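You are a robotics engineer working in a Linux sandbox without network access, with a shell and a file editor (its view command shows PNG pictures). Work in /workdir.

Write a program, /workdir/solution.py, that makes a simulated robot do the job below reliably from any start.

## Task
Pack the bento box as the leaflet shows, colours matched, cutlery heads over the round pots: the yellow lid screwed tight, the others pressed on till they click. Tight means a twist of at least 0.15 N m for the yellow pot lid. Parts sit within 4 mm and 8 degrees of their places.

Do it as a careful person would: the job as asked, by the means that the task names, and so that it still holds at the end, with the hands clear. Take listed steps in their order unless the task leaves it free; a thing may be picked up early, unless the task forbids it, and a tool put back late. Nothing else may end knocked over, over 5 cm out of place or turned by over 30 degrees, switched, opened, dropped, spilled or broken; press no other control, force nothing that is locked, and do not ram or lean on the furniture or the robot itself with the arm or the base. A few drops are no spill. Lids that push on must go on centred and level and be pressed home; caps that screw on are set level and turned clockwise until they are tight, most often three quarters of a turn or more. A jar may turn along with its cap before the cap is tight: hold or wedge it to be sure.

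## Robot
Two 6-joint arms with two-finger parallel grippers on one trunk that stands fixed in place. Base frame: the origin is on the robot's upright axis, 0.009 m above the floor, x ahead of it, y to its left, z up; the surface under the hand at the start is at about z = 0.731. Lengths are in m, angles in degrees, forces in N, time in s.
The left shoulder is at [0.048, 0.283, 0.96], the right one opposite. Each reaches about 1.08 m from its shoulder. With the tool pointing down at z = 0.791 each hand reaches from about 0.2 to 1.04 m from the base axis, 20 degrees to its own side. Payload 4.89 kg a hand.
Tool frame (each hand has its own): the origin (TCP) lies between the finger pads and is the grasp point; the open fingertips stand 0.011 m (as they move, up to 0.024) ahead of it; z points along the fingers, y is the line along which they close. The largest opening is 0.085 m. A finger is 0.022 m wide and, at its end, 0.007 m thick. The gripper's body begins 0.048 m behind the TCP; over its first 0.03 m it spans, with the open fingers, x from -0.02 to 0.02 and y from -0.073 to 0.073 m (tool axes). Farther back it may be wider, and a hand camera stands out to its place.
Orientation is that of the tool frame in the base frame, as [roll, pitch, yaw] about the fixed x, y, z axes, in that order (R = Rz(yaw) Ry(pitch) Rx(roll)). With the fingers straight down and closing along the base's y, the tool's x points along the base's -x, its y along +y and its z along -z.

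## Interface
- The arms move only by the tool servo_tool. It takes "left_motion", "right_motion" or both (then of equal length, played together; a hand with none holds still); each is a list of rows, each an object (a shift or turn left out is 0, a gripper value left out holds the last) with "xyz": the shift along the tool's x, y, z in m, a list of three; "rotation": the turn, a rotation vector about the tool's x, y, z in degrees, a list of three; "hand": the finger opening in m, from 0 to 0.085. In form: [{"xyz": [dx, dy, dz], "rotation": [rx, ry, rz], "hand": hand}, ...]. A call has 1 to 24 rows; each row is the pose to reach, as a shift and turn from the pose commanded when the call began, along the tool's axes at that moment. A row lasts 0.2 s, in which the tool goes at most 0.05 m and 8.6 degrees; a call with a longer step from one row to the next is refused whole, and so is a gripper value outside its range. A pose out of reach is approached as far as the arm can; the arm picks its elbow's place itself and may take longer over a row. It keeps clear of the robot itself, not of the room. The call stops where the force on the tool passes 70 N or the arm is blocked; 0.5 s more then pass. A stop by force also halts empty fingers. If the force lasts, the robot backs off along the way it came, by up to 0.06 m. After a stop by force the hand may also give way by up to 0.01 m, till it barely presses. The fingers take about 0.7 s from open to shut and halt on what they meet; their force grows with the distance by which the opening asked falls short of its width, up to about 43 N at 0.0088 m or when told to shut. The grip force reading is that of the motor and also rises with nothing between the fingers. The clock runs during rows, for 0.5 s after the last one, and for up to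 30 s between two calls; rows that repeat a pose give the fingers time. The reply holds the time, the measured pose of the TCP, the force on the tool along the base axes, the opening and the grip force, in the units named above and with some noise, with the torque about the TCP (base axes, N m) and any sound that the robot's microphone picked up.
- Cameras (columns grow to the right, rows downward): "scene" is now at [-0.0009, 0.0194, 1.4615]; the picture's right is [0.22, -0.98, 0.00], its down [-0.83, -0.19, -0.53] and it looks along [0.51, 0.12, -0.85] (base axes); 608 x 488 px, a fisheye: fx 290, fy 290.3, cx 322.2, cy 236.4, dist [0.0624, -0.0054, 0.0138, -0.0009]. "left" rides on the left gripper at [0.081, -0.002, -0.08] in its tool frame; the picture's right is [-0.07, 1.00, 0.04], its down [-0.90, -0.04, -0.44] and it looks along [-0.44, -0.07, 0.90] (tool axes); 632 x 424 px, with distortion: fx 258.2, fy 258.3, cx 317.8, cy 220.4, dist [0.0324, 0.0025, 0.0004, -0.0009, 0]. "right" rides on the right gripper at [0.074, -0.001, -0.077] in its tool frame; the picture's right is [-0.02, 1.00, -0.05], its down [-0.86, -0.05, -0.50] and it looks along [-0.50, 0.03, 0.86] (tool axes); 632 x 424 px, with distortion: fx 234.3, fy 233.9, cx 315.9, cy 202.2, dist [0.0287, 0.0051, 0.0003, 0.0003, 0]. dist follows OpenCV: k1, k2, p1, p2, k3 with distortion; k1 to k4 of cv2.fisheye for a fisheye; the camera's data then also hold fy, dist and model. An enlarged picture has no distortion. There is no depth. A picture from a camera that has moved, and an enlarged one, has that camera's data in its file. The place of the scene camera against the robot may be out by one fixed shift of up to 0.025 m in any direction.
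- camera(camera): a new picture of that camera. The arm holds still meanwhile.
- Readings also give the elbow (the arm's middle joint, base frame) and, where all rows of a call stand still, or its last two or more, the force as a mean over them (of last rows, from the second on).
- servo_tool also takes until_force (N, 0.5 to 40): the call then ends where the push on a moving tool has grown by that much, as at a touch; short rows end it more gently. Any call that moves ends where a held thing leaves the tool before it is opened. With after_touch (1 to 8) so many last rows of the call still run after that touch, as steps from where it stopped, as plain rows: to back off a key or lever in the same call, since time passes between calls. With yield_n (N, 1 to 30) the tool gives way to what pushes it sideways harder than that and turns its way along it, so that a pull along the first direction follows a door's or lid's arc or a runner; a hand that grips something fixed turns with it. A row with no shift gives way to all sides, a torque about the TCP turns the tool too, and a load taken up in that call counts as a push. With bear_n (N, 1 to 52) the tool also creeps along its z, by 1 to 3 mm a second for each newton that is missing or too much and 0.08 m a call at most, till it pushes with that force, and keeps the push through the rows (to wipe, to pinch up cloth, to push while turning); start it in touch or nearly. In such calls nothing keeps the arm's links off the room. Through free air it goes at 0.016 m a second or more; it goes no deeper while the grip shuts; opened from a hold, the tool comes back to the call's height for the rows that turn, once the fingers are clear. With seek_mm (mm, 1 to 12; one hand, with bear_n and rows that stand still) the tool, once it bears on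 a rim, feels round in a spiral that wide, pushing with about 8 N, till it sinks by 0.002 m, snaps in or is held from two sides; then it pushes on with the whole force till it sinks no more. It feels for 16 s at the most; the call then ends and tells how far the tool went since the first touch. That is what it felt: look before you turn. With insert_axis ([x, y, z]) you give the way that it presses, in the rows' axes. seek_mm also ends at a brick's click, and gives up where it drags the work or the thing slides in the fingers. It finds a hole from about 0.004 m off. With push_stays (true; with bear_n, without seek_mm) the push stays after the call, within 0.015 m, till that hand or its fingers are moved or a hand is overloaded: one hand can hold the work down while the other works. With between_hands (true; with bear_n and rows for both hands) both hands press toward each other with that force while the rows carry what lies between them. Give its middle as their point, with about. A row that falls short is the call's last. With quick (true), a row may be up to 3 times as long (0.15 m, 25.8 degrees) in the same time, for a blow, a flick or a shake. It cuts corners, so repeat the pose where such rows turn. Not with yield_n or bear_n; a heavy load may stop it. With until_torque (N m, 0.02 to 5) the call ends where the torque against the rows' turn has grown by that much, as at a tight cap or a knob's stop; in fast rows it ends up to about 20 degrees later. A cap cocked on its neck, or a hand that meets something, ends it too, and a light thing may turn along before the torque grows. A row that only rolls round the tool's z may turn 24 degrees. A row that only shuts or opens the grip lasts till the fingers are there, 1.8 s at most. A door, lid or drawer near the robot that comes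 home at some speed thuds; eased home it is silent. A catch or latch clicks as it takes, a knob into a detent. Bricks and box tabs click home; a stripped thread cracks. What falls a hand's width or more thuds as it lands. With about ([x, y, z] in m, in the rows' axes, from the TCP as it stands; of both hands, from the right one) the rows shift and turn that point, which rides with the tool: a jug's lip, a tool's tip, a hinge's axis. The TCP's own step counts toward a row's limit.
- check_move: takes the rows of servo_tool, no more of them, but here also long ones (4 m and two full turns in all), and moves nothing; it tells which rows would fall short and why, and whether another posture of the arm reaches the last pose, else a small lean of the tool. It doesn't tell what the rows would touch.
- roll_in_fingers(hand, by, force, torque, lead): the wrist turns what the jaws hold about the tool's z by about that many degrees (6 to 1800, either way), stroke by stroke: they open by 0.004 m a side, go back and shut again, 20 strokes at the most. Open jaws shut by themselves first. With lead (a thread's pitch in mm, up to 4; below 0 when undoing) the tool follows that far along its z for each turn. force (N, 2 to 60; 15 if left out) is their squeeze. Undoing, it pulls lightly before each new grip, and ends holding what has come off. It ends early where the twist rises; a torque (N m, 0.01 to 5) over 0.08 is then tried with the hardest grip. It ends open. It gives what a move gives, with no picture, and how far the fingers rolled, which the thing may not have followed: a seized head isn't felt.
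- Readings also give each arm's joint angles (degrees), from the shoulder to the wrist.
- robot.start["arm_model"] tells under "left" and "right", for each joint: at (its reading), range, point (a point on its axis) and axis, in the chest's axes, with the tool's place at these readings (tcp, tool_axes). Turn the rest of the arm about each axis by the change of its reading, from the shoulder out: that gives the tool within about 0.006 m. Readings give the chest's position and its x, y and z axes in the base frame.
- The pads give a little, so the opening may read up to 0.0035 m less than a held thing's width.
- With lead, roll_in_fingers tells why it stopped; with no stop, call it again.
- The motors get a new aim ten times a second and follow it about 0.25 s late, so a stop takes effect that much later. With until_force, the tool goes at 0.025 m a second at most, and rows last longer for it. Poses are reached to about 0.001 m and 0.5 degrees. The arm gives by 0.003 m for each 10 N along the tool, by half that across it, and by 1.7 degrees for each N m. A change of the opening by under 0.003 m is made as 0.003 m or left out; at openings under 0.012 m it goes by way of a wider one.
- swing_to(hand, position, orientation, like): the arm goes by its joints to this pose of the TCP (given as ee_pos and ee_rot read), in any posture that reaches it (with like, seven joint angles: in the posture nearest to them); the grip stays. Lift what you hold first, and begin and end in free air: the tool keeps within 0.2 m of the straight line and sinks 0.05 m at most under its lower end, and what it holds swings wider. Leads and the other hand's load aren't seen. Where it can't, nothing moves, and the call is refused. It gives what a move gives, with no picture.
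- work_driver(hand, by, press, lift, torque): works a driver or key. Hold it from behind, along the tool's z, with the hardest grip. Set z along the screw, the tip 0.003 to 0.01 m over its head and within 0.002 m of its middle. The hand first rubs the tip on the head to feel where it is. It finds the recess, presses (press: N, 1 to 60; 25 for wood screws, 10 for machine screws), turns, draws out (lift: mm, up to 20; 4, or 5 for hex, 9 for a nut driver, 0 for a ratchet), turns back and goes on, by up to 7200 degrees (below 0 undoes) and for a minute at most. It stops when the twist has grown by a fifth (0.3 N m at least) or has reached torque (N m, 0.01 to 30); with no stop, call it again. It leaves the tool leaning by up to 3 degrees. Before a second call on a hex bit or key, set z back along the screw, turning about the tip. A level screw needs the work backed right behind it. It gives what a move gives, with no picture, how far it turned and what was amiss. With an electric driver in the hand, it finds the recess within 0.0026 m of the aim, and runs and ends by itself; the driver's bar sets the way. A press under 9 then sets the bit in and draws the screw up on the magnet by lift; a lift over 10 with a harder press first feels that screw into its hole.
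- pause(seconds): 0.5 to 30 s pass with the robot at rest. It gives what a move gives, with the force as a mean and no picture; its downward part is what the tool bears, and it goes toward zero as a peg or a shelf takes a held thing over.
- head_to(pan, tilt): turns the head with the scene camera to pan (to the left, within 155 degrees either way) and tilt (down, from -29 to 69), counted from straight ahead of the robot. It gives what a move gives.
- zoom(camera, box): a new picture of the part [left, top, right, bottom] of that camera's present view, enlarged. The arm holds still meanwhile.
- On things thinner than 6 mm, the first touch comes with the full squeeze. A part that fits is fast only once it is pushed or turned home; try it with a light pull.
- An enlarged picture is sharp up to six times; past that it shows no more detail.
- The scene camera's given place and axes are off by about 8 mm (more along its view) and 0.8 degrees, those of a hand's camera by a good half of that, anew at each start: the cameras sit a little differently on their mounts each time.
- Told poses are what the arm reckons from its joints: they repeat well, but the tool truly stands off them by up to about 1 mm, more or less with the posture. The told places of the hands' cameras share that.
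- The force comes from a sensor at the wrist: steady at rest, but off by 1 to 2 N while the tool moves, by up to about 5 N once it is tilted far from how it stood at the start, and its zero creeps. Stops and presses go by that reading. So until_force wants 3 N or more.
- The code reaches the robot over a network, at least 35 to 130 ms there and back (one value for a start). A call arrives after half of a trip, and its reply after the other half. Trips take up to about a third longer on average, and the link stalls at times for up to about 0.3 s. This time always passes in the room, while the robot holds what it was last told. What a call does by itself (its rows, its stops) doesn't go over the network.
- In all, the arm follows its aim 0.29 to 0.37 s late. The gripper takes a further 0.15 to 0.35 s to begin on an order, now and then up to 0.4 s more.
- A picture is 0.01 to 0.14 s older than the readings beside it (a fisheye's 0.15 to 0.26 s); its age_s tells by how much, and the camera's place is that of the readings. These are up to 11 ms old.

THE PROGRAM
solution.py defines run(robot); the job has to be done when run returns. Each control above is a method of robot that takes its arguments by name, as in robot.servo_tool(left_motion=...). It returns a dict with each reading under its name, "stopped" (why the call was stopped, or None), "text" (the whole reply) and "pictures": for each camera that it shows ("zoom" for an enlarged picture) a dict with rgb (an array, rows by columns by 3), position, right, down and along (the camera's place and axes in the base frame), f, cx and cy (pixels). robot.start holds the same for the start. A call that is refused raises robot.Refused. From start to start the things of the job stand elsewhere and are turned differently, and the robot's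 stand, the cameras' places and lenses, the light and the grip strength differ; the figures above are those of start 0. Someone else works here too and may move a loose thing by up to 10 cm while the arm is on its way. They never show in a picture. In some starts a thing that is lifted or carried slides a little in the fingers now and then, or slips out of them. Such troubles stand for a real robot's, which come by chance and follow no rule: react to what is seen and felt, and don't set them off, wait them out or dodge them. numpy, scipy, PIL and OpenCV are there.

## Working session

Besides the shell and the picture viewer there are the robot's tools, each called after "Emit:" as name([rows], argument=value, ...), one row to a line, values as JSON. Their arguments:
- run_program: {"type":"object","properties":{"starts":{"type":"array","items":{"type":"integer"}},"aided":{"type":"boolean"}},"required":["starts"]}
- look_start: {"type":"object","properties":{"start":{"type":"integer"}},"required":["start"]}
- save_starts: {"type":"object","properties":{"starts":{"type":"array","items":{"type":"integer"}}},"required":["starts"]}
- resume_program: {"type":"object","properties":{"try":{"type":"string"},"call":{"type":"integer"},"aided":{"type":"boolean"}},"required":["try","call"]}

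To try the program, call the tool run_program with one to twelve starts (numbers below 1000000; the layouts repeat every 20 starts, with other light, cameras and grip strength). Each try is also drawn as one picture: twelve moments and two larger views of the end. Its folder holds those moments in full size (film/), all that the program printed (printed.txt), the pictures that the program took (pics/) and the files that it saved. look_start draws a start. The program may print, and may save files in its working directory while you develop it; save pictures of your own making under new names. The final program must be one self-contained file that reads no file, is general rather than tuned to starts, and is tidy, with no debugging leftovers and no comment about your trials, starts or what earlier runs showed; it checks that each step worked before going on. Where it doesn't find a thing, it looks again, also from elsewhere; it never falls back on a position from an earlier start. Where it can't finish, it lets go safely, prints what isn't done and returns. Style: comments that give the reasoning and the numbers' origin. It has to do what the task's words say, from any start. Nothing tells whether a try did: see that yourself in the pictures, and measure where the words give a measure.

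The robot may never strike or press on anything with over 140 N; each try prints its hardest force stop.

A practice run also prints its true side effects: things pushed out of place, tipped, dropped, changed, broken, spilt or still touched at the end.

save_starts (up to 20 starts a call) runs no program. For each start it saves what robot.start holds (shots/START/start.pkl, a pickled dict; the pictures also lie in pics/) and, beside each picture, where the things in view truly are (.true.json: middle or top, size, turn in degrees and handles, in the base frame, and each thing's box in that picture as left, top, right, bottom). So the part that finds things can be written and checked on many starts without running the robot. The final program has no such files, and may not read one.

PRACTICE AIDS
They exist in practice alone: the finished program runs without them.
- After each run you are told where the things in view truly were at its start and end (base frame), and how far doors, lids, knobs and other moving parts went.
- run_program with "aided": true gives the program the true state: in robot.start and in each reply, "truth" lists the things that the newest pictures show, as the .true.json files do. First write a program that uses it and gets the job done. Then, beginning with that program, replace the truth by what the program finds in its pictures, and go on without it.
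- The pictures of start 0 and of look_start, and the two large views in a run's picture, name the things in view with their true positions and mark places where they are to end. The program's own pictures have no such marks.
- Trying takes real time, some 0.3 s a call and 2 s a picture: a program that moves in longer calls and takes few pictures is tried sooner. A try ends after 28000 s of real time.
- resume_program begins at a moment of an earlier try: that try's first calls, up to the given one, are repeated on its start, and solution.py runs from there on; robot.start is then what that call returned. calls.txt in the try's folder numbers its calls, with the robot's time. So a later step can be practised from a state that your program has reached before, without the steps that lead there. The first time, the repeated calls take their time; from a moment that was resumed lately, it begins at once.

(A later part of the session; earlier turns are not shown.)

View /tmp/m.png

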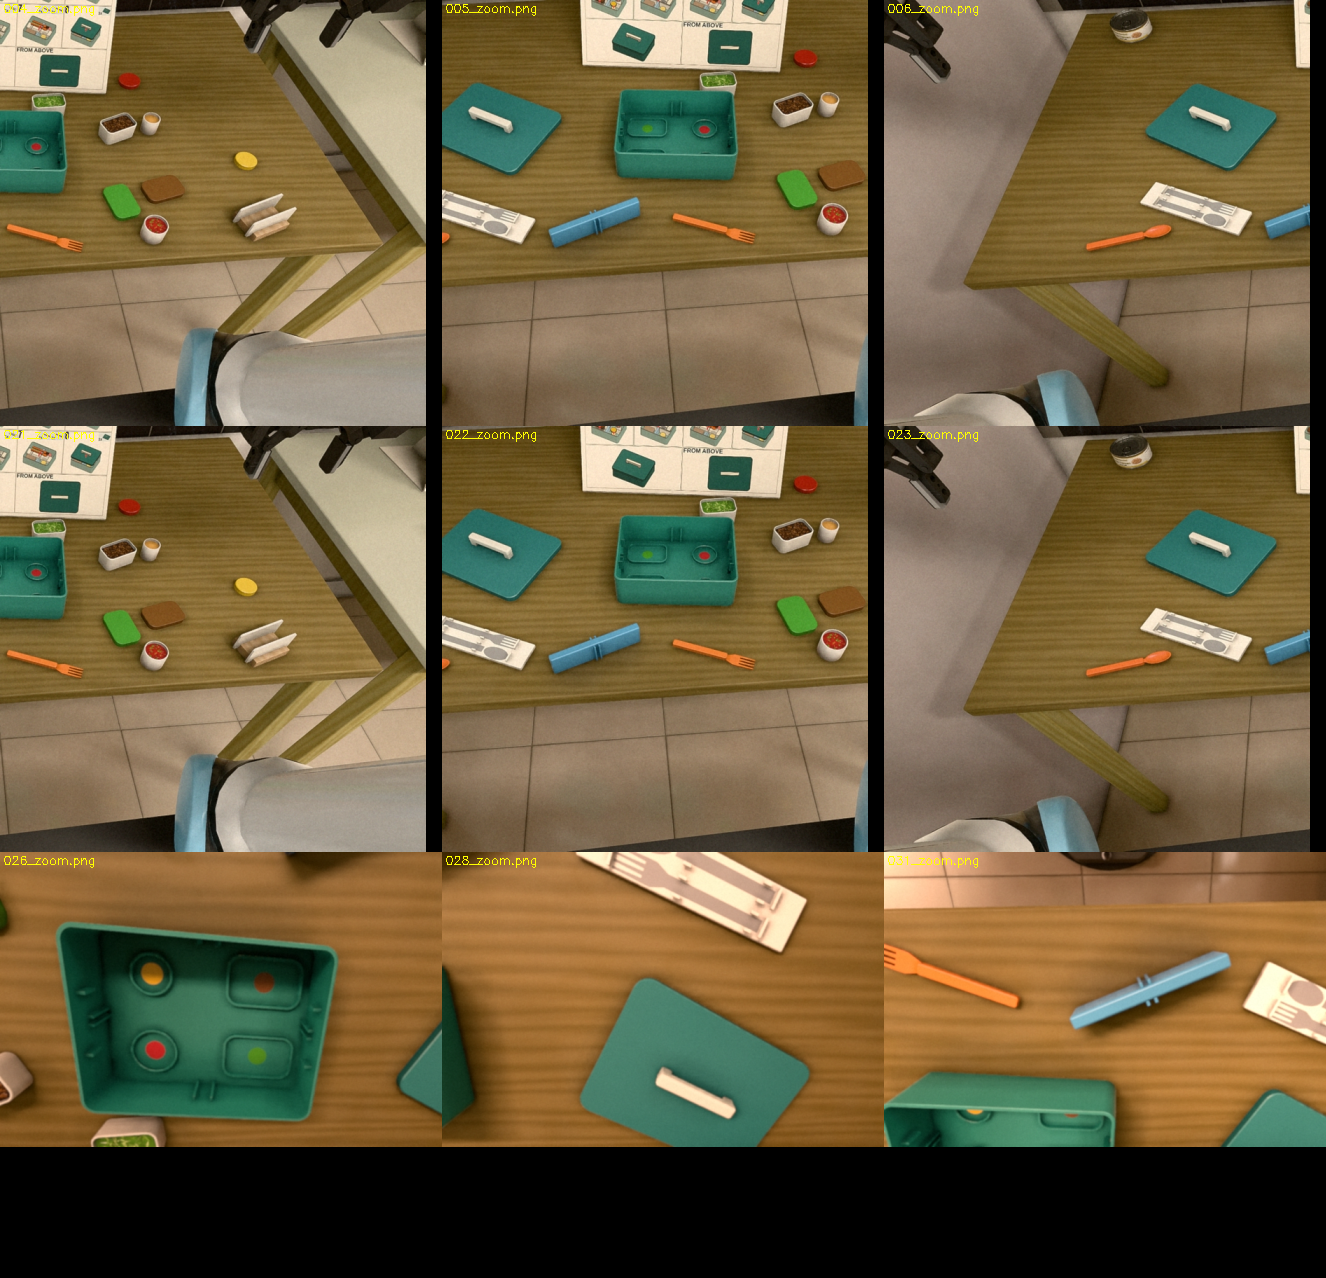

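```bash
cd /workdir && wc -l src/*.py && cat src/a_shapes.py
```

```text
   447 src/a_shapes.py
   298 src/b_vision.py
   218 src/c_hands.py
   295 src/d_scene.py
   744 src/e_job.py
    15 src/f_run.py
  2017 total
"""Pack the bento box in the leaflet's order: ice pack, dividers, containers, their lids, cutlery
rest, cutlery, box lid.

All parts share one scale factor, so each is described once, in nominal millimetres.  The hand
cameras are calibrated on the box, which also gives that factor and the table's height.  A part
is found by its colours, and its outline is then fitted to the picture's edges.  The seats and
slots leave about 0.7 mm of play, so the held part and its place are both measured again, by the
same camera, just before it goes in.

Every step is checked by depth, sound or picture.  One that fails raises a Setback: what is held
is set down, and the part is looked for and taken anew.

Poses are 4 x 4 matrices in the base frame; lengths are in metres and angles in degrees, unless
they are said to be otherwise.
"""
import re
from dataclasses import dataclass, replace
from itertools import product

import cv2
import numpy as np
from scipy.ndimage import gaussian_filter1d, label, minimum_filter, uniform_filter
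from scipy.optimize import least_squares
from scipy.spatial.transform import Rotation

MM = 0.001
UP = np.array([0.0, 0.0, 1.0])


class Setback(Exception):
    """A step did not work out; it may be tried again."""


# ------------------------------------------------------------------------------------ poses

def pose_of(position=(0, 0, 0), yaw=0.0):
    """A level frame."""
    return twist(position, (0, 0, np.radians(yaw)))


def twist(shift, turn):
    """A shift and a turn, the latter as a rotation vector in radians."""
    pose = np.eye(4)
    pose[:3, :3] = cv2.Rodrigues(np.array(turn, float))[0]
    pose[:3, 3] = shift
    return pose


def raised(pose, height):
    return pose_of((0, 0, height)) @ pose


def at_height(pose, z):
    return raised(pose, z - pose[2, 3])


def pivoted(point, turn):
    """A turn (a rotation vector in degrees) about a point."""
    return twist(point, np.radians(turn)) @ pose_of(np.negative(point))


def apply(pose, points):
    return np.asarray(points) @ pose[:3, :3].T + pose[:3, 3]


def unit(vectors):
    return vectors / (np.linalg.norm(vectors, axis=-1, keepdims=True) + 1e-12)


def wrap(angle, period=360.0):
    return (angle + period / 2) % period - period / 2


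def yaw_of(pose):
    """Heading of a frame, taken from its y axis so that it also serves a downward tool."""
    return np.degrees(np.arctan2(-pose[0, 1], pose[1, 1]))


def tilt_of(pose):
    return np.degrees(np.arccos(np.clip(pose[2, 2], -1, 1)))


def turn_between(a, b):
    """Rotation vector from frame a to frame b, in a's axes and degrees."""
    return Rotation.from_matrix(a[:3, :3].T @ b[:3, :3]).as_rotvec(degrees=True)


def apart(a, b):
    """Level distance between two frames."""
    return np.linalg.norm(a[:2, 3] - b[:2, 3])


inverse = np.linalg.inv


# ---------------------------------------------------------------------------------- colours

def contrast(a, b):
    """Ratio of two channels; the offset keeps the grain of dark pixels down."""
    return (a - b) / (a + b + 0.06)


def tealness(r, g, b):
    return (g - r - abs(g - b)) / (g + r + 0.06)


def capped(value, knee):
    """Flatten a cue above the knee, so that a sheen on the part does not pass for its outline."""
    return np.minimum(value, knee + 0.1 * (value - knee))


def whiteness(r, g, b):
    low, high = np.minimum(np.minimum(r, g), b), np.maximum(np.maximum(r, g), b)
    return low / (high + 0.06) + 0.3 * np.log(low + 0.06)


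def own_tint(r, g, b):
    """The tint in which a part differs from what is round it, as brown may from wood in any way.
    The first axis runs along the outline, the second across it."""
    tint = np.array([4.5 * contrast(r, g), 1.5 * contrast(g, b)])
    step = np.median(tint[:, :, :1] - tint[:, :, -1:], axis=1, keepdims=True)
    return (tint * step).sum(0) / (np.linalg.norm(step, axis=0) + 0.045)


# An outline is where its cue falls, going outward.  Only the fall counts, so a camera's colour
# cast does not matter, and as the cues are ratios, shadows hardly do.  They are scaled so that a
# clear edge falls by about 0.25, and the cameras' grain by under 0.05.
CUES = {
    'teal': lambda r, g, b: capped(tealness(r, g, b), 0.15),
    'dot': lambda r, g, b: -tealness(r, g, b),
    'blue': lambda r, g, b: capped(2 * contrast(b, g), 0.3),
    'green': lambda r, g, b: capped(contrast(g, np.maximum(r, b)), 0.25),
    'red': lambda r, g, b: capped(contrast(r, g), 0.45),
    'yellow': lambda r, g, b: contrast(np.minimum(r, g), b) + 0.2 * np.log(r + 0.06),
    'tint': own_tint,
    'white': whiteness,
    'light': lambda r, g, b: np.log(r + g + b + 0.2),
    'print': lambda r, g, b: -np.log(r + g + b + 0.2),
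}

# Windows that tell parts of like shape apart, wide enough for exposures from half to one and a
# half times the usual: range of hue (degrees), range of saturation, lowest value.
COLOURS = {
    'teal': (152, 202, 0.22, 1, 0.05),
    'blue': (190, 234, 0.18, 1, 0.2),
    'green': (88, 142, 0.3, 1, 0.12),
    'red': (-16, 22, 0.45, 1, 0.18),
    'yellow': (35, 68, 0.45, 1, 0.3),
    'orange': (8, 54, 0.42, 1, 0.3),
    'brown': (10, 50, 0.38, 1, 0.1),
    'white': (0, 360, 0, 0.36, 0.28),
    'shaded white': (0, 360, 0, 0.36, 0),
    'any food': (0, 360, 0.33, 1, 0),
    'lettuce': (62, 125, 0.25, 1, 0.12),
    'mince': (-5, 52, 0.15, 1, 0.04),
    'salsa': (-18, 42, 0.35, 1, 0.15),
    'dressing': (20, 62, 0.25, 1, 0.25),
}


def has_colour(hsv, name):
    h_low, h_high, s_low, s_high, v_low = COLOURS[name]
    h, s, v = hsv[..., 0], hsv[..., 1], hsv[..., 2]
    return ((h - h_low) % 360 <= h_high - h_low) & (s >= s_low) & (s <= s_high) & (v >= v_low)


# ----------------------------------------------------------------------------------- shapes
# Nominal millimetres, measured in calibrated pictures of the parts.  A part's origin is the
# middle of its underside, x runs along its length and z up.

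def rounded(a, b, radius, centre=(0, 0), spacing=4.0):
    """Points and outward normals round a rectangle of half sizes a, b with rounded corners."""
    points, normals = [], []
    corners = np.array([(1, 1), (-1, 1), (-1, -1), (1, -1)]) * (a - radius, b - radius)
    for k, corner in enumerate(corners):
        for t in fractions(radius * np.pi / 2, min(spacing, 3.0)):
            normals.append((np.cos((k + t) * np.pi / 2), np.sin((k + t) * np.pi / 2)))
            points.append(corner + radius * np.array(normals[-1]))
        side = corners[(k + 1) % 4] - corner
        for t in fractions(np.linalg.norm(side), spacing):
            normals.append((np.cos((k + 1) * np.pi / 2), np.sin((k + 1) * np.pi / 2)))
            points.append(corner + t * side + radius * np.array(normals[-1]))
    return np.array(points) + centre, np.array(normals)


def fractions(length, spacing):
    """Even sample places along a stretch; short ones get six so that a part's ends count."""
    count = max(6, round(length / spacing)) if length > 3.5 else int(length > 1.5)
    return (np.arange(count) + 0.5) / max(count, 1)


def oval(a, b, centre, span=180):
    angles = np.radians(np.linspace(-span, span, 33)[1:])
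    circle = np.c_[np.cos(angles), np.sin(angles)]
    return circle * (a, b) + centre, unit(circle * (b, a))


def polyline(corners, centre=(0, 0)):
    """Points and outward normals along corners that run anticlockwise."""
    corners = np.array(corners, float) + centre
    pairs = [(p + t * (q - p), unit(q - p)[::-1] * (1, -1))
             for p, q in zip(corners, corners[1:]) for t in fractions(np.linalg.norm(q - p), 5.0)]
    return tuple(np.array(column) for column in zip(*pairs))


def hollow(outline):
    return outline[0], -outline[1]


def edge_rows(cue, points, face_a, face_b, out, fillet):
    """Edge samples: place, normals of the two faces that meet there, way out, fillet, cue."""
    count = len(points)
    vectors = [np.broadcast_to(v, (count, 3)) for v in (points, face_a, face_b, out)]
    return np.c_[np.hstack(vectors), np.full(count, fillet), np.full(count, list(CUES).index(cue))]


def rim(cue, outline, z, facing=1, fillet=0.0):
    """The edge between an upright wall and a top (facing 1) or an underside (-1)."""
    points, normals = (np.c_[v, np.zeros(len(v))] for v in outline)
    out = normals + facing * UP
    return edge_rows(cue, points + z * UP - fillet * out, normals, facing * UP, out, fillet)


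def slab(cue, outline, bottom, top, fillet=0.0):
    return np.vstack([rim(cue, outline, top, 1, fillet), rim(cue, outline, bottom, -1, fillet)])


def marking(cue, outline, z):
    """A flat outline: a knife edge, which is seen from anywhere above."""
    points, normals = (np.c_[v, np.zeros(len(v))] for v in outline)
    return edge_rows(cue, points + z * UP, 0.01 * normals + UP, 0.01 * normals - UP, normals, 0)


def uprights(cue, a, b, bottom, top, fillet):
    """The four upright edges of a block."""
    heights = np.outer(bottom + (top - bottom) * fractions(top - bottom, 4.0), UP)
    return np.vstack([edge_rows(cue, heights + (i * (a - fillet), j * (b - fillet), 0),
                                (i, 0, 0), (0, j, 0), (i, j, 0), fillet)
                      for i in (-1, 1) for j in (-1, 1)])


def patch(colour, xs, ys, z, facing=UP):
    """Places that have to show a colour, and the way that they face."""
    return colour, np.array([(x, y, z) for x in xs for y in ys], float), facing


class Shape:
    """How a thing looks: its edges, and patches of its colours.

    half: half length and half width; corner: the radius of its corners; symmetry: the turn that
    changes nothing (0: any).
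    """

    def __init__(self, half, corner, height, symmetry, edges, patches):
        self.half, self.height, self.symmetry = np.array(half, float), height, symmetry
        self.corner, self.patches, self.stance = corner, patches, np.eye(4)
        self.footprint = np.vstack([rounded(*half, corner)[0], np.array(
            [(1, 1), (-1, 1), (-1, -1), (1, -1)]) * (self.half - 0.3 * corner)])
        self.hull = np.vstack([np.c_[self.footprint, np.full(len(self.footprint), z)]
                               for z in (0, height)])
        self.rows = rows = np.vstack(edges)
        self.points, self.face_a, self.face_b, self.out = np.split(rows[:, :12], 4, axis=1)
        self.fillet, self.cue = rows[:, 12], rows[:, 13].astype(int)
        self.along = unit(np.cross(self.face_a, self.face_b))
        self.side = np.c_[self.out[:, :2], -self.out[:, :2]].argmax(1)

    def without_foot(self):
        """The shape as it shows in the box, where seats and guides hide its lower edge."""
        return Shape(self.half, self.corner, self.height, self.symmetry,
                     [self.rows[self.out[:, 2] >= 0]], self.patches)

    def restood(self, stance, half, height, symmetry, edges, patches):
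        """The thing on another face.  stance: the pose of its upright frame, in which the edges
        are given, in the new one."""
        rows = np.vstack(edges)
        rows[:, :12] = (rows[:, :12].reshape(-1, 3) @ stance[:3, :3].T).reshape(-1, 12)
        rows[:, :3] += stance[:3, 3]
        shape = Shape(half, self.corner if stance[2, 2] < -0.5 else 2, height, symmetry, [rows],
                      patches)
        shape.stance = stance
        return shape

    def fallen(self, foot, slope, symmetry, edges, ends, top):
        """The shape after a fall about its length, toward the new +x.  foot, slope: the height and
        rise of its axis then; edges, ends: further edges and patches; top: the new top's patch."""
        stance = twist((-self.height / 2, 0, foot), (0, np.pi / 2 - slope, 0)) @ pose_of(yaw=90)
        outer = (self.out * self.points)[:, :2].sum(1) > 0
        ends = [(colour, apply(stance, points), stance[:3, :3] @ facing)
                for colour, points, facing in ends]
        return self.restood(stance, (self.height / 2, self.half[0]),
                            2 * (foot + slope * self.height), symmetry, [self.rows[outer], *edges],
                            [top] + ends)

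    def overturned(self):
        return self.restood(pivoted(self.height / 2 * UP, (180, 0, 0)), self.half, self.height,
                            self.symmetry, [self.rows], self.patches)

    def outline(self, eye, every=slice(None)):
        """Edge places, their outward directions, and which of them are contours from the eye."""
        view = unit(np.asarray(eye)[..., None, :] - self.points[every])
        a, b = (view * self.face_a[every]).sum(-1), (view * self.face_b[every]).sum(-1)
        across = np.cross(self.along[every], view)
        end_on = (across ** 2).sum(-1) < 0.2 ** 2
        across = unit(across * (across * self.out[every]).sum(-1, keepdims=True))
        return self.points[every] + self.fillet[every, None] * across, across, (a * b < 0) & ~end_on


BOX_HALF, BOX_HEIGHT, FLOOR = (113.5, 86.5), 70.5, 4.0
# The coloured dots on the box's floor: tubs at -x, round pots at +x.
SEATS = {'green': (-59, 43), 'brown': (-59, -43), 'red': (59, 43), 'yellow': (59, -43)}
# The leaflet's colours, for each container's dot and lid.
COLOUR_OF = {'lettuce tub': 'green', 'mince tub': 'brown',
             'salsa pot': 'red', 'dressing pot': 'yellow'}
LIDS = [f'{colour} lid' for colour in COLOUR_OF.values()]
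STEPS = [['ice pack'], ['divider', 'divider'], list(COLOUR_OF), LIDS, ['cutlery rest'],
         ['spoon', 'fork'], ['box lid']]
LANES = {'fork': 14, 'spoon': -14}      # as printed on the rest, with the heads toward +x
REST_TOP = 8.0
TINES = [(25, -6), (38, -11), (48, -11), (75, -10.3), (75, -8.3), (48, -7.2), (48, -5.0),
         (75, -4.1), (75, -2.1), (48, -1.1)]
FORK_HEAD = TINES + [(x, -y) for x, y in TINES[::-1]]


def box_shape(with_dots):
    edges = [slab('teal', rounded(*BOX_HALF, 14.5), 0, BOX_HEIGHT)]
    if with_dots:
        edges += [marking('dot', oval(11, 11, seat), FLOOR + 0.3) for seat in SEATS.values()]
    return Shape(BOX_HALF, 14.5, BOX_HEIGHT, 360 if with_dots else 180, edges,
                 [patch('teal', (-105, 105), (-78, -40, 40, 78), BOX_HEIGHT - 3)])


def container_shape(food, a, b, corner):
    """A white cup with walls 2 mm thick that narrows by 1.5 mm a side toward its foot."""
    edges = [rim('white', rounded(a, b, corner), 38),
             rim('white', hollow(rounded(a - 2, b - 2, corner - 2)), 38),
             rim('white', rounded(a - 1.5, b - 1.5, corner - 1.5), 0, -1)]
    return Shape((a, b), corner, 38, 0 if a == b else 180, edges,
                 [patch(food, np.linspace(-a / 2, a / 2, 5), (-b / 3, 0, b / 3), 34)])


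def fallen_container(shape):
    """Its sides now make the outline; the food or the white bottom tells which end is in view."""
    a, b = shape.half
    sides = [uprights('white', a - less, b - less, z - 5, z + 5, shape.corner - less)
             for z, less in ((8, 1.2), (19, 0.75), (30, 0.3))]
    ends = [patch('any food', (-a / 3, 0, a / 3), (b / 2,), 38),
            patch('shaded white', (-a / 3, 0, a / 3), (b / 2,), 0, -UP)]
    return shape.fallen(b - 1.5, 1.5 / 38, 360, sides, ends,
                        patch('white', (-11, 0, 11), (-a / 3, 0, a / 3), 2 * b - 3))


def lid_shape(colour, cue, a, b, corner):
    return Shape((a, b), corner, 11, 0 if a == b else 180,
                 [rim(cue, rounded(a, b, corner), 11, 1, 0.5),
                  rim(cue, rounded(a, b, corner), 0, -1)],
                 [patch(colour, np.linspace(-a, a, 5) * 0.6, (-0.6 * b, 0, 0.6 * b), 11)])


def shaded_edge(shape, outline, z):
    return Shape(shape.half, shape.corner, z, shape.symmetry, [marking('light', outline, z)], [])


def skirt_shape(lid):
    return shaded_edge(lid, hollow(rounded(*lid.half - 3.4, lid.corner - 3.4)), 11)


def cutlery_shape(head, head_z):
    return Shape((75, 12.5), 2, 9, 360,
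                 [slab('tint', polyline([(23, 6), (-74.7, 6), (-74.7, -6), (23, -6)]), 0, 9, 2),
                  marking('tint', head, head_z)],
                 [patch('orange', range(-65, 20, 12), (0,), 7),
                  patch('orange', (40, 45), (-6, 0, 6), head_z)])


def ice_pack_shape(edges):
    return Shape((81.5, 7.1), 2.5, 44, 180, edges, [patch('blue', range(-70, 71, 20), (0,), 42)])


def rib_tops():
    """The ice pack has a pair of ribs on each side: the dividers' inner slots."""
    return [marking('light', (np.array([(x + 1.2 * out, side * y) for y in range(8, 12)]),
                              np.tile((out, 0), (4, 1))), 42.4)
            for x, out, side in product((-4.4, 4.4), (-1, 1), (-1, 1))]


def divider_shape():
    sides = [polyline([(47, 2), (-47, 2)]), polyline([(-47, -2), (47, -2)])]
    ends = np.array([(i * 50.5, y) for i in (-1, 1) for y in np.linspace(-0.8, 0.8, 8)])
    return Shape((50.5, 2), 0.5, 44, 180,
                 [rim('white', side, 44, 1, 0.5) for side in sides]
                 + [slab('white', (ends, np.sign(ends) * (1, 0)), 0, 44, 4),
                    uprights('white', 50.5, 2, 4, 40, 0.5)],
                 [patch('white', range(-40, 41, 20), (0,), z) for z in (42, 34)])


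def flat_divider_shape():
    shape = Shape((50.5, 22), 4, 4, 180, [slab('white', rounded(50.5, 22, 4), 0, 4, 0.5)],
                  [patch('white', range(-40, 41, 20), (y,), 4) for y in (-15, 0, 15)])
    shape.stance = twist((0, 22, 2), (np.pi / 2, 0, 0))
    return shape


EMPTY_BOX, BOX, RIBS = box_shape(True), box_shape(False), ice_pack_shape(rib_tops())
SHAPES = {
    'ice pack': ice_pack_shape([slab('blue', rounded(81.5, 7.1, 2.5), 0, 44, 2.5),
                                uprights('blue', 81.5, 7.1, 3, 41, 2.5)]),
    'divider': divider_shape(),
    'lettuce tub': container_shape('lettuce', 37.6, 23.9, 12),
    'mince tub': container_shape('mince', 37.6, 23.9, 12),
    'salsa pot': container_shape('salsa', 22.7, 22.7, 22.7),
    'dressing pot': container_shape('dressing', 18.8, 18.8, 18.8),
    'green lid': lid_shape('green', 'green', 41.5, 27.5, 15.6),
    'brown lid': lid_shape('brown', 'tint', 41.5, 27.5, 15.6),
    'red lid': lid_shape('red', 'red', 26.5, 26.5, 26.5),
    'yellow lid': lid_shape('yellow', 'yellow', 22.5, 22.5, 22.5),
    'cutlery rest': Shape((108, 27), 1.5, 14, 360,
                          [slab('white', rounded(108, 27, 1.5), 0, REST_TOP, 2.3),
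                           marking('print', oval(24, 12.5, (51, LANES['spoon'])), REST_TOP),
                           marking('print', polyline(FORK_HEAD, (0, LANES['fork'])), REST_TOP)]
                          + [marking('print', polyline(side, (0, y)), REST_TOP)
                             for y in LANES.values()
                             for side in ([(0, 6), (-55, 6)], [(-55, -6), (0, -6)])],
                          [patch('white', (-98, -88, 88, 98), (-17, 0, 17), REST_TOP)]),
    'spoon': cutlery_shape(oval(24, 12.5, (51, 0), 145), 6.7),
    'fork': cutlery_shape(polyline(FORK_HEAD), 2.5),
    'box lid': Shape((117.5, 90.5), 18.3, 11, 180,
                     [slab('teal', rounded(117.4, 90.4, 18.4), 0, 10),
                      rim('white', rounded(50, 8, 2), 34.3, 1, 2.5)],
                     [patch('teal', (-95, -70, 70, 95), (-70, 0, 70), 10),
                      patch('white', range(-40, 41, 20), (0,), 34)]),
}
# A part that slips or is pushed may land on another face.  The ice pack then lies on its ribs.
SHAPES.update({f'fallen {name}': fallen_container(SHAPES[name]) for name in COLOUR_OF})
SHAPES['fallen ice pack'] = SHAPES['ice pack'].fallen(
    12, 0, 180, [], [], patch('blue', (-15, 15), range(-70, 71, 20), 19))
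SHAPES['flat divider'] = flat_divider_shape()
SHAPES.update({f'overturned {name}': SHAPES[name].overturned() for name in (*LIDS, *LANES)})
# These outlines are much the same either way up.  What tells is an edge that shows one way only:
# the inside of a lid's skirt, the spoon's hollow, the step from the fork's handle down to its head.
TELLTALES = {f'overturned {name}': skirt_shape(SHAPES[name]) for name in LIDS}
TELLTALES['spoon'] = shaded_edge(SHAPES['spoon'], hollow(oval(21, 10.5, (51, 0))), 6.7)
TELLTALES['fork'] = shaded_edge(SHAPES['fork'], polyline([(25, -4), (25, 0), (25, 4)]), 8)


def upright(name):
    """The name of the part itself, whichever way it lies."""
    return re.sub('^(fallen|flat|overturned) ', '', name)
```

```bash
cd /workdir && cat src/b_vision.py
```

```text
# ---------------------------------------------------------------------------------- pictures

def tip_reach(opening):
    """How far the fingertips stand ahead of the TCP: they swing on links 57.5 mm long, from
    11 mm when open to 24 mm when shut."""
    return np.sqrt(0.0575 ** 2 - (opening / 2 - 0.0055) ** 2) - 0.033


def gripper_blocks(opening):
    """The gripper as blocks (x, y and z ranges in the tool frame): pads, their backs, the
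    knuckles 38 mm above the tips, the links, the palm, and the camera with the wrist."""
    inner, tip = opening / 2, tip_reach(opening)
    finger = [((-0.011, 0.011), (inner, inner + 0.007), (tip - 0.038, tip)),
              ((-0.008, 0.008), (inner, inner + 0.014), (tip - 0.038, tip - 0.006)),
              ((-0.015, 0.015), (inner + 0.001, inner + 0.036), (tip - 0.06, tip - 0.038)),
              ((-0.02, 0.02), (min(inner, 0.01), min(inner + 0.048, 0.073)), (-0.08, tip - 0.06)),
              ((-0.02, 0.02), (0.01, 0.073), (-0.08, tip - 0.075))]
    mirrored = [(x, (-y[1], -y[0]), z) for x, y, z in finger]
    return finger + mirrored + [((-0.02, 0.02), (-0.04, 0.04), (-0.08, -0.048)),
                                ((-0.06, 0.105), (-0.04, 0.04), (-0.3, -0.072))]


def sample(image, pixels):
    flat = np.ascontiguousarray(pixels, np.float32).reshape(-1, pixels.shape[-2], 2)
    parts = [cv2.remap(image, flat[k:k + 30000], None, cv2.INTER_LINEAR)
             for k in range(0, len(flat), 30000)]      # remap takes under 2 ** 15 rows
    return np.concatenate(parts).reshape(pixels.shape[:-1] + image.shape[2:])


class Picture:
    """An enlarged, and so undistorted, picture.  camera.error corrects the told camera pose."""

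    def __init__(self, data, camera):
        self.rgb = data['rgb'].astype(np.float32) / 255
        # A bright camera clips the ice pack's blue; it is restored from the other two channels.
        r, g, b = np.moveaxis(self.rgb, -1, 0)
        b[:] = np.where(b > 0.94, np.maximum(b, g + 0.7 * (g - r)), b)
        self.smooth = cv2.GaussianBlur(self.rgb, (0, 0), 1.0)
        self.f, self.centre = data['f'], np.array([data['cx'], data['cy']])
        self.told, self.camera = told_pose(data), camera
        self.clear = np.zeros(self.rgb.shape[:2], np.uint8)
        self.clear[3:-3, 3:-3] = 1

    @property
    def pose(self):
        return self.told @ self.camera.error

    def pixels(self, points):
        """Where points given in the camera's frame are seen."""
        return self.f * points[..., :2] / np.maximum(points[..., 2:], 0.004) + self.centre

    def project(self, points):
        return self.pixels(apply(inverse(self.pose), points))

    def shows(self, pixels):
        return sample(self.clear, pixels) > 0

    def hide(self, points):
        """Leave out of all fits what lies behind the hull of these points."""
        hull = cv2.convexHull(np.clip(self.project(points), -20000, 20000).astype(np.int32))
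        cv2.fillConvexPoly(self.clear, hull, 0)

    def coloured(self, pixels, colour):
        rgb = sample(self.smooth, pixels)
        hsv = cv2.cvtColor(rgb.reshape(-1, 1, 3), cv2.COLOR_RGB2HSV).reshape(rgb.shape)
        return has_colour(hsv, colour)


def told_pose(data):
    pose = pose_of(data['position'])
    pose[:3, :3] = Rotation.from_matrix(
        np.c_[data['right'], data['down'], data['along']]).as_matrix()
    return pose


def cue_values(rgb, cues):
    """Each edge sample's own cue; the samples run along the first axis."""
    values = np.zeros(rgb.shape[:-1], np.float32)
    for index, cue in enumerate(CUES.values()):
        if (cues == index).any():
            values[cues == index] = cue(*np.moveaxis(rgb[cues == index], -1, 0))
    return values


# ------------------------------------------------------------------------------- edge fitting

def find_edges(picture, pixels, normals, cues, reach):
    """Along each normal, the offset in pixels of the edge where the cue falls, or NaN."""
    steps = np.arange(-np.ceil(reach) - 3, np.ceil(reach) + 3.1, 0.5)
    line = pixels[:, None] + steps[:, None] * normals[:, None]
    aside = (normals[:, ::-1] * (1.2, -1.2))[:, None]
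    profile = sum(sample(picture.rgb, line + k * aside) for k in (-1, 0, 1)) / 3
    profile = gaussian_filter1d(profile, 1.0, axis=1)
    value, clear = cue_values(profile, cues), picture.shows(line)
    fall = ((value[:, :-6] - value[:, 6:]) * (clear[:, :-6] & clear[:, 6:]))[:, 3:-3]
    best = (np.sqrt(np.maximum(fall, 0)) * (1 - 0.4 * abs(steps[6:-6]) / reach)).argmax(1)
    rows = np.arange(len(pixels))
    # The cue is not linear in the colours, so the edge's exact place is the middle of the
    # colour change itself.
    change = np.diff(profile[rows[:, None], best[:, None] + np.arange(1, 12)], axis=1)
    weight = np.maximum((change * change.sum(1, keepdims=True)).sum(2), 0) ** 2 + 1e-20
    offset = steps[best + 6] + (weight * np.arange(-2.25, 2.5, 0.5)).sum(1) / weight.sum(1)
    return np.where(fall[rows, best] > 0.05, offset, np.nan)


class Matches:
    """A shape's contour points paired with the edges found near them in one picture."""

    def __init__(self, shape, picture, to_camera, reach):
        points, across, contour = shape.outline(inverse(to_camera)[:3, 3])
        pixels = picture.pixels(apply(to_camera, points))
        seen = contour & picture.shows(pixels)
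        self.picture, self.expected = picture, shape.side[seen]
        points, pixels = points[seen], pixels[seen]
        along = picture.pixels(apply(to_camera, points + shape.along[seen])) - pixels
        outward = picture.pixels(apply(to_camera, points + across[seen])) - pixels
        normals = unit(along[:, ::-1] * (1, -1))
        per_mm = (normals * outward).sum(1)
        normals, per_mm = normals * np.sign(per_mm)[:, None], abs(per_mm)
        offset = np.zeros(0)
        if seen.any():
            offset = find_edges(picture, pixels, normals, shape.cue[seen],
                                max(2.0, reach * np.median(per_mm)))
        found = np.isfinite(offset)
        self.sides, self.points = self.expected[found], points[found]
        self.normals, self.per_mm = normals[found], per_mm[found]
        self.edges = pixels[found] + offset[found, None] * self.normals

    def misses(self, to_camera):
        """Distances to the edges in mm (a pixel counts as 0.6 mm at the most)."""
        pixels = self.picture.pixels(apply(to_camera, self.points))
        return ((pixels - self.edges) * self.normals).sum(1) / np.maximum(self.per_mm, 1.7)


def fit_edges(shape, pictures, to_camera, spread, reach):
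    """Fit the numbers x in to_camera(x, picture), each known beforehand to within its spread.

    The search narrows from reach (mm) down to 1 mm.  Returns x and the support: the share of the
    contour in view that then lies on an edge, with a short end worth as much as a long side.
    """
    # The last unknown is a swelling of the whole outline, as blur and bloom cause it.
    spread = np.append(spread, 0.15)
    x = np.zeros(len(spread))

    def misses(x):
        *numbers, swelling = x * spread
        return swelling + np.concatenate([m.misses(to_camera(np.array(numbers), m.picture))
                                          for m in matches])

    for width in [reach] + [w for w in (8.0, 5.0, 3.0, 1.8) if w < reach] + [1.0, 1.0]:
        matches = [Matches(shape, p, to_camera((x * spread)[:-1], p), width) for p in pictures]
        for _ in range(5):
            miss = misses(x)
            if len(miss) < 8:
                return (x * spread)[:-1], 0.0
            slope = np.array([misses(x + 1e-3 * e) - miss for e in np.eye(len(x))]).T / 1e-3
            weight = 1 / (1 + (miss / (0.35 * width)) ** 2) ** 2
            # Neighbouring edge points err alike: a picture counts as 40 points good to 0.15 mm.
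            weight *= min(1, 40 * len(pictures) / len(miss)) / (0.15 * width) ** 2
            x -= np.linalg.solve((slope.T * weight) @ slope + np.eye(len(x)),
                                 (slope.T * weight) @ miss + x)
    hits = np.concatenate([m.sides for m in matches])[abs(misses(x)) < 0.45]
    expected = np.bincount(np.concatenate([m.expected for m in matches]))
    worth = np.minimum(expected, max(8, expected.sum() / 7))
    return (x * spread)[:-1], (worth[hits] / expected[hits]).sum() / worth.sum()


def sized(pose, scale):
    """The map from a shape's nominal millimetres to metres."""
    return pose @ np.diag([scale * MM] * 3 + [1])


def fit_pose(shape, scale, pictures, pose, shift, turn, reach=5.0, pivot=None):
    """Refine a pose that is known to within shift (mm) and turn (degrees) in a pivot's axes."""
    pivot = pose if pivot is None else pivot
    from_pivot = inverse(pivot) @ pose
    views = {picture: inverse(picture.pose) @ pivot for picture in pictures}
    model = sized(from_pivot, scale)
    x, support = fit_edges(shape, pictures, lambda x, p: views[p] @ twist(x[:3], x[3:]) @ model,
                           np.r_[np.multiply(shift, MM), np.radians(turn)], reach)
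    return pivot @ twist(x[:3], x[3:]) @ from_pivot, support


def fit_standing(shape, scale, pictures, pose, reach=5.0, rise=0.3):
    """Refine the pose of a thing that stands level at a known height."""
    return fit_pose(shape, scale, pictures, pose, (8, 8, rise),
                    (0, 0, 8 if shape.symmetry else 0), reach)


def colour_match(shape, scale, picture, pose):
    """The share of the shape's worst patch that shows its colour."""
    shares = []
    eye = apply(inverse(sized(pose, scale)), picture.pose[:3, 3])
    for colour, points, facing in shape.patches:
        if unit(eye - points[0]) @ facing > 0.3:
            pixels = picture.project(apply(sized(pose, scale), points))
            seen = picture.shows(pixels)
            shares.append((picture.coloured(pixels, colour) & seen).sum()
                          / max(seen.sum(), 0.5 * len(points)))
    return min(shares, default=0)


def contour_match(shape, scale, picture, poses, gap, samples):
    """For each pose, how clearly the cue falls from gap mm inside the contour to gap outside."""
    every = np.linspace(0, len(shape.points) - 1, samples).astype(int)
    to_camera = inverse(picture.pose) @ sized(poses, scale)
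    points, across, contour = shape.outline(inverse(to_camera)[:, :3, 3], every)
    turns, shifts = to_camera[:, :3, :3].swapaxes(1, 2), to_camera[:, None, :3, 3]
    pixels = np.array([picture.pixels((points + out * across) @ turns + shifts)
                       for out in (-min(gap, 0.6 * shape.half.min()), gap)])
    seen = contour & picture.shows(pixels).all(0)
    values = cue_values(np.moveaxis(sample(picture.smooth, pixels), 2, 0), shape.cue[every])
    fall = np.clip((values[:, 0] - values[:, 1]).T / 0.25, 0, 1) * seen
    return fall.sum(1) / np.maximum(seen.sum(1), 0.7 * contour.sum(1) + 1)


def fit_askew(shape, scale, picture, pose):
    """(quality, pose) of a part that is seen about where it would stand at pose, but may rest or
    lean on something.  Poses are scattered round the best ones so far, ever more closely."""
    random = np.random.default_rng(0)
    middle = pose_of(shape.height / 2 * scale * MM * UP)
    poses = (pose @ middle)[None]
    view = unit(poses[0, :3, 3] - picture.pose[:3, 3])
    for spread in (16, 10, 6, 4, 2):    # in degrees and mm; the depth is the least certain
        poses = random.choice(poses, 2000)
        shift, depth, turn = (random.normal(0, spread, (len(poses), k)) for k in (3, 1, 3))
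        poses[:, :3, 3] += (shift / 2 + 1.5 * depth * view) * MM
        poses[:, :3, :3] = Rotation.from_rotvec(turn, degrees=True).as_matrix() @ poses[:, :3, :3]
        scores = contour_match(shape, scale, picture, poses @ inverse(middle), 0.6 * spread, 70)
        poses = poses[np.argsort(-scores)[:20]]
    fits = [fit_pose(shape, scale, [picture], guess, (8, 8, 8), (8, 8, 8 if shape.symmetry else 0),
                     3.0) for guess in (pose, *poses[:3] @ inverse(middle))]
    pose, support = max(fits, key=lambda entry: entry[1])
    return support * colour_match(shape, scale, picture, pose), pose


def coloured_poses(shape, scale, picture, region, z, step):
    """Those of a grid of standing poses at which most of each patch shows its colour."""
    pad = int(np.linalg.norm(shape.half) * scale / step) + 1
    grid = np.meshgrid(*(np.arange(low - pad * step * MM, high + pad * step * MM, step * MM)
                         for low, high in region), indexing='ij')
    places = np.dstack([*grid, np.full(grid[0].shape, z)])
    patches, maps = [entry[:2] for entry in shape.patches if entry[2][2] == 1], []
    for colour, points in patches:
        pixels = picture.project(places + points[0, 2] * scale * MM * UP)
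        seen, coloured = picture.shows(pixels), picture.coloured(pixels, colour)
        if colour in ('white', 'orange'):       # the table may share these tints, but is darker
            light = sample(picture.smooth, pixels).max(2)
            across = 2 * int((shape.half.min() + shape.height) / step) + 5
            coloured &= light > 1.2 * minimum_filter(light, across)
        maps.append(np.array([coloured & seen, seen], np.uint8))
    places = places[pad:-pad, pad:-pad]
    rows, columns = places.shape[:2]
    turns = max(1, round(np.radians(shape.symmetry) * shape.half.max() / (1.3 * step)))
    poses = []
    for turn in (pose_of(yaw=k * shape.symmetry / turns) for k in range(turns)):
        chosen = np.ones((rows, columns), bool)
        for (_, points), marks in zip(patches, maps):
            cells = np.rint(apply(turn, points)[:, :2] * scale / step).astype(int) + pad
            hits, views = sum(marks[:, i:i + rows, j:j + columns] for i, j in cells)
            chosen &= (hits > 0.7 * views) & (views > 0.45 * len(cells))
        poses.append(np.tile(turn, (chosen.sum(), 1, 1)))
        poses[-1][:, :3, 3] = places[chosen]
    return np.concatenate(poses)


def search(shape, scale, picture, region, z, step=4.0, rise=0.3, count=4):
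    """Where a shape stands at height z within region (x and y ranges), as (quality, pose), best
    first.  A grid of poses is thinned by colour, then by contour, and the best are fitted."""
    step = min(step, 1.2 * shape.half.min())    # or a divider would fall between the grid's lines
    poses = coloured_poses(shape, scale, picture, region, z, step)
    if not len(poses):
        return []
    for samples in (18, 70):
        scores = np.concatenate([
            contour_match(shape, scale, picture, poses[k:k + 2000], 0.7 * step, samples)
            for k in range(0, len(poses), 2000)])
        best = np.argsort(-scores)[:2000]
        poses, scores = poses[best], scores[best]
    found = []

    def fit(guess, reach):
        pose, support = fit_standing(shape, scale, [picture], guess, reach, rise)
        found.append((support * colour_match(shape, scale, picture, pose), pose))
        found.sort(key=lambda entry: -entry[0])

    while len(found) < count and scores.max() > 0.15:
        guess = poses[scores.argmax()]
        near = np.linalg.norm(poses[:, :2, 3] - guess[:2, 3], axis=1) < 4 * step * MM
        if shape.symmetry == 360:
            near &= poses[:, :2, 0] @ guess[:2, 0] > 0
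        scores[near] = 0
        fit(guess, 1.3 * step)
    for (_, best), along in product(found[:1], (-2.5, 2.5)):    # its ends may be on wrong edges
        fit(best @ pose_of((along * MM, 0, 0)), 1.8)
    return found
```

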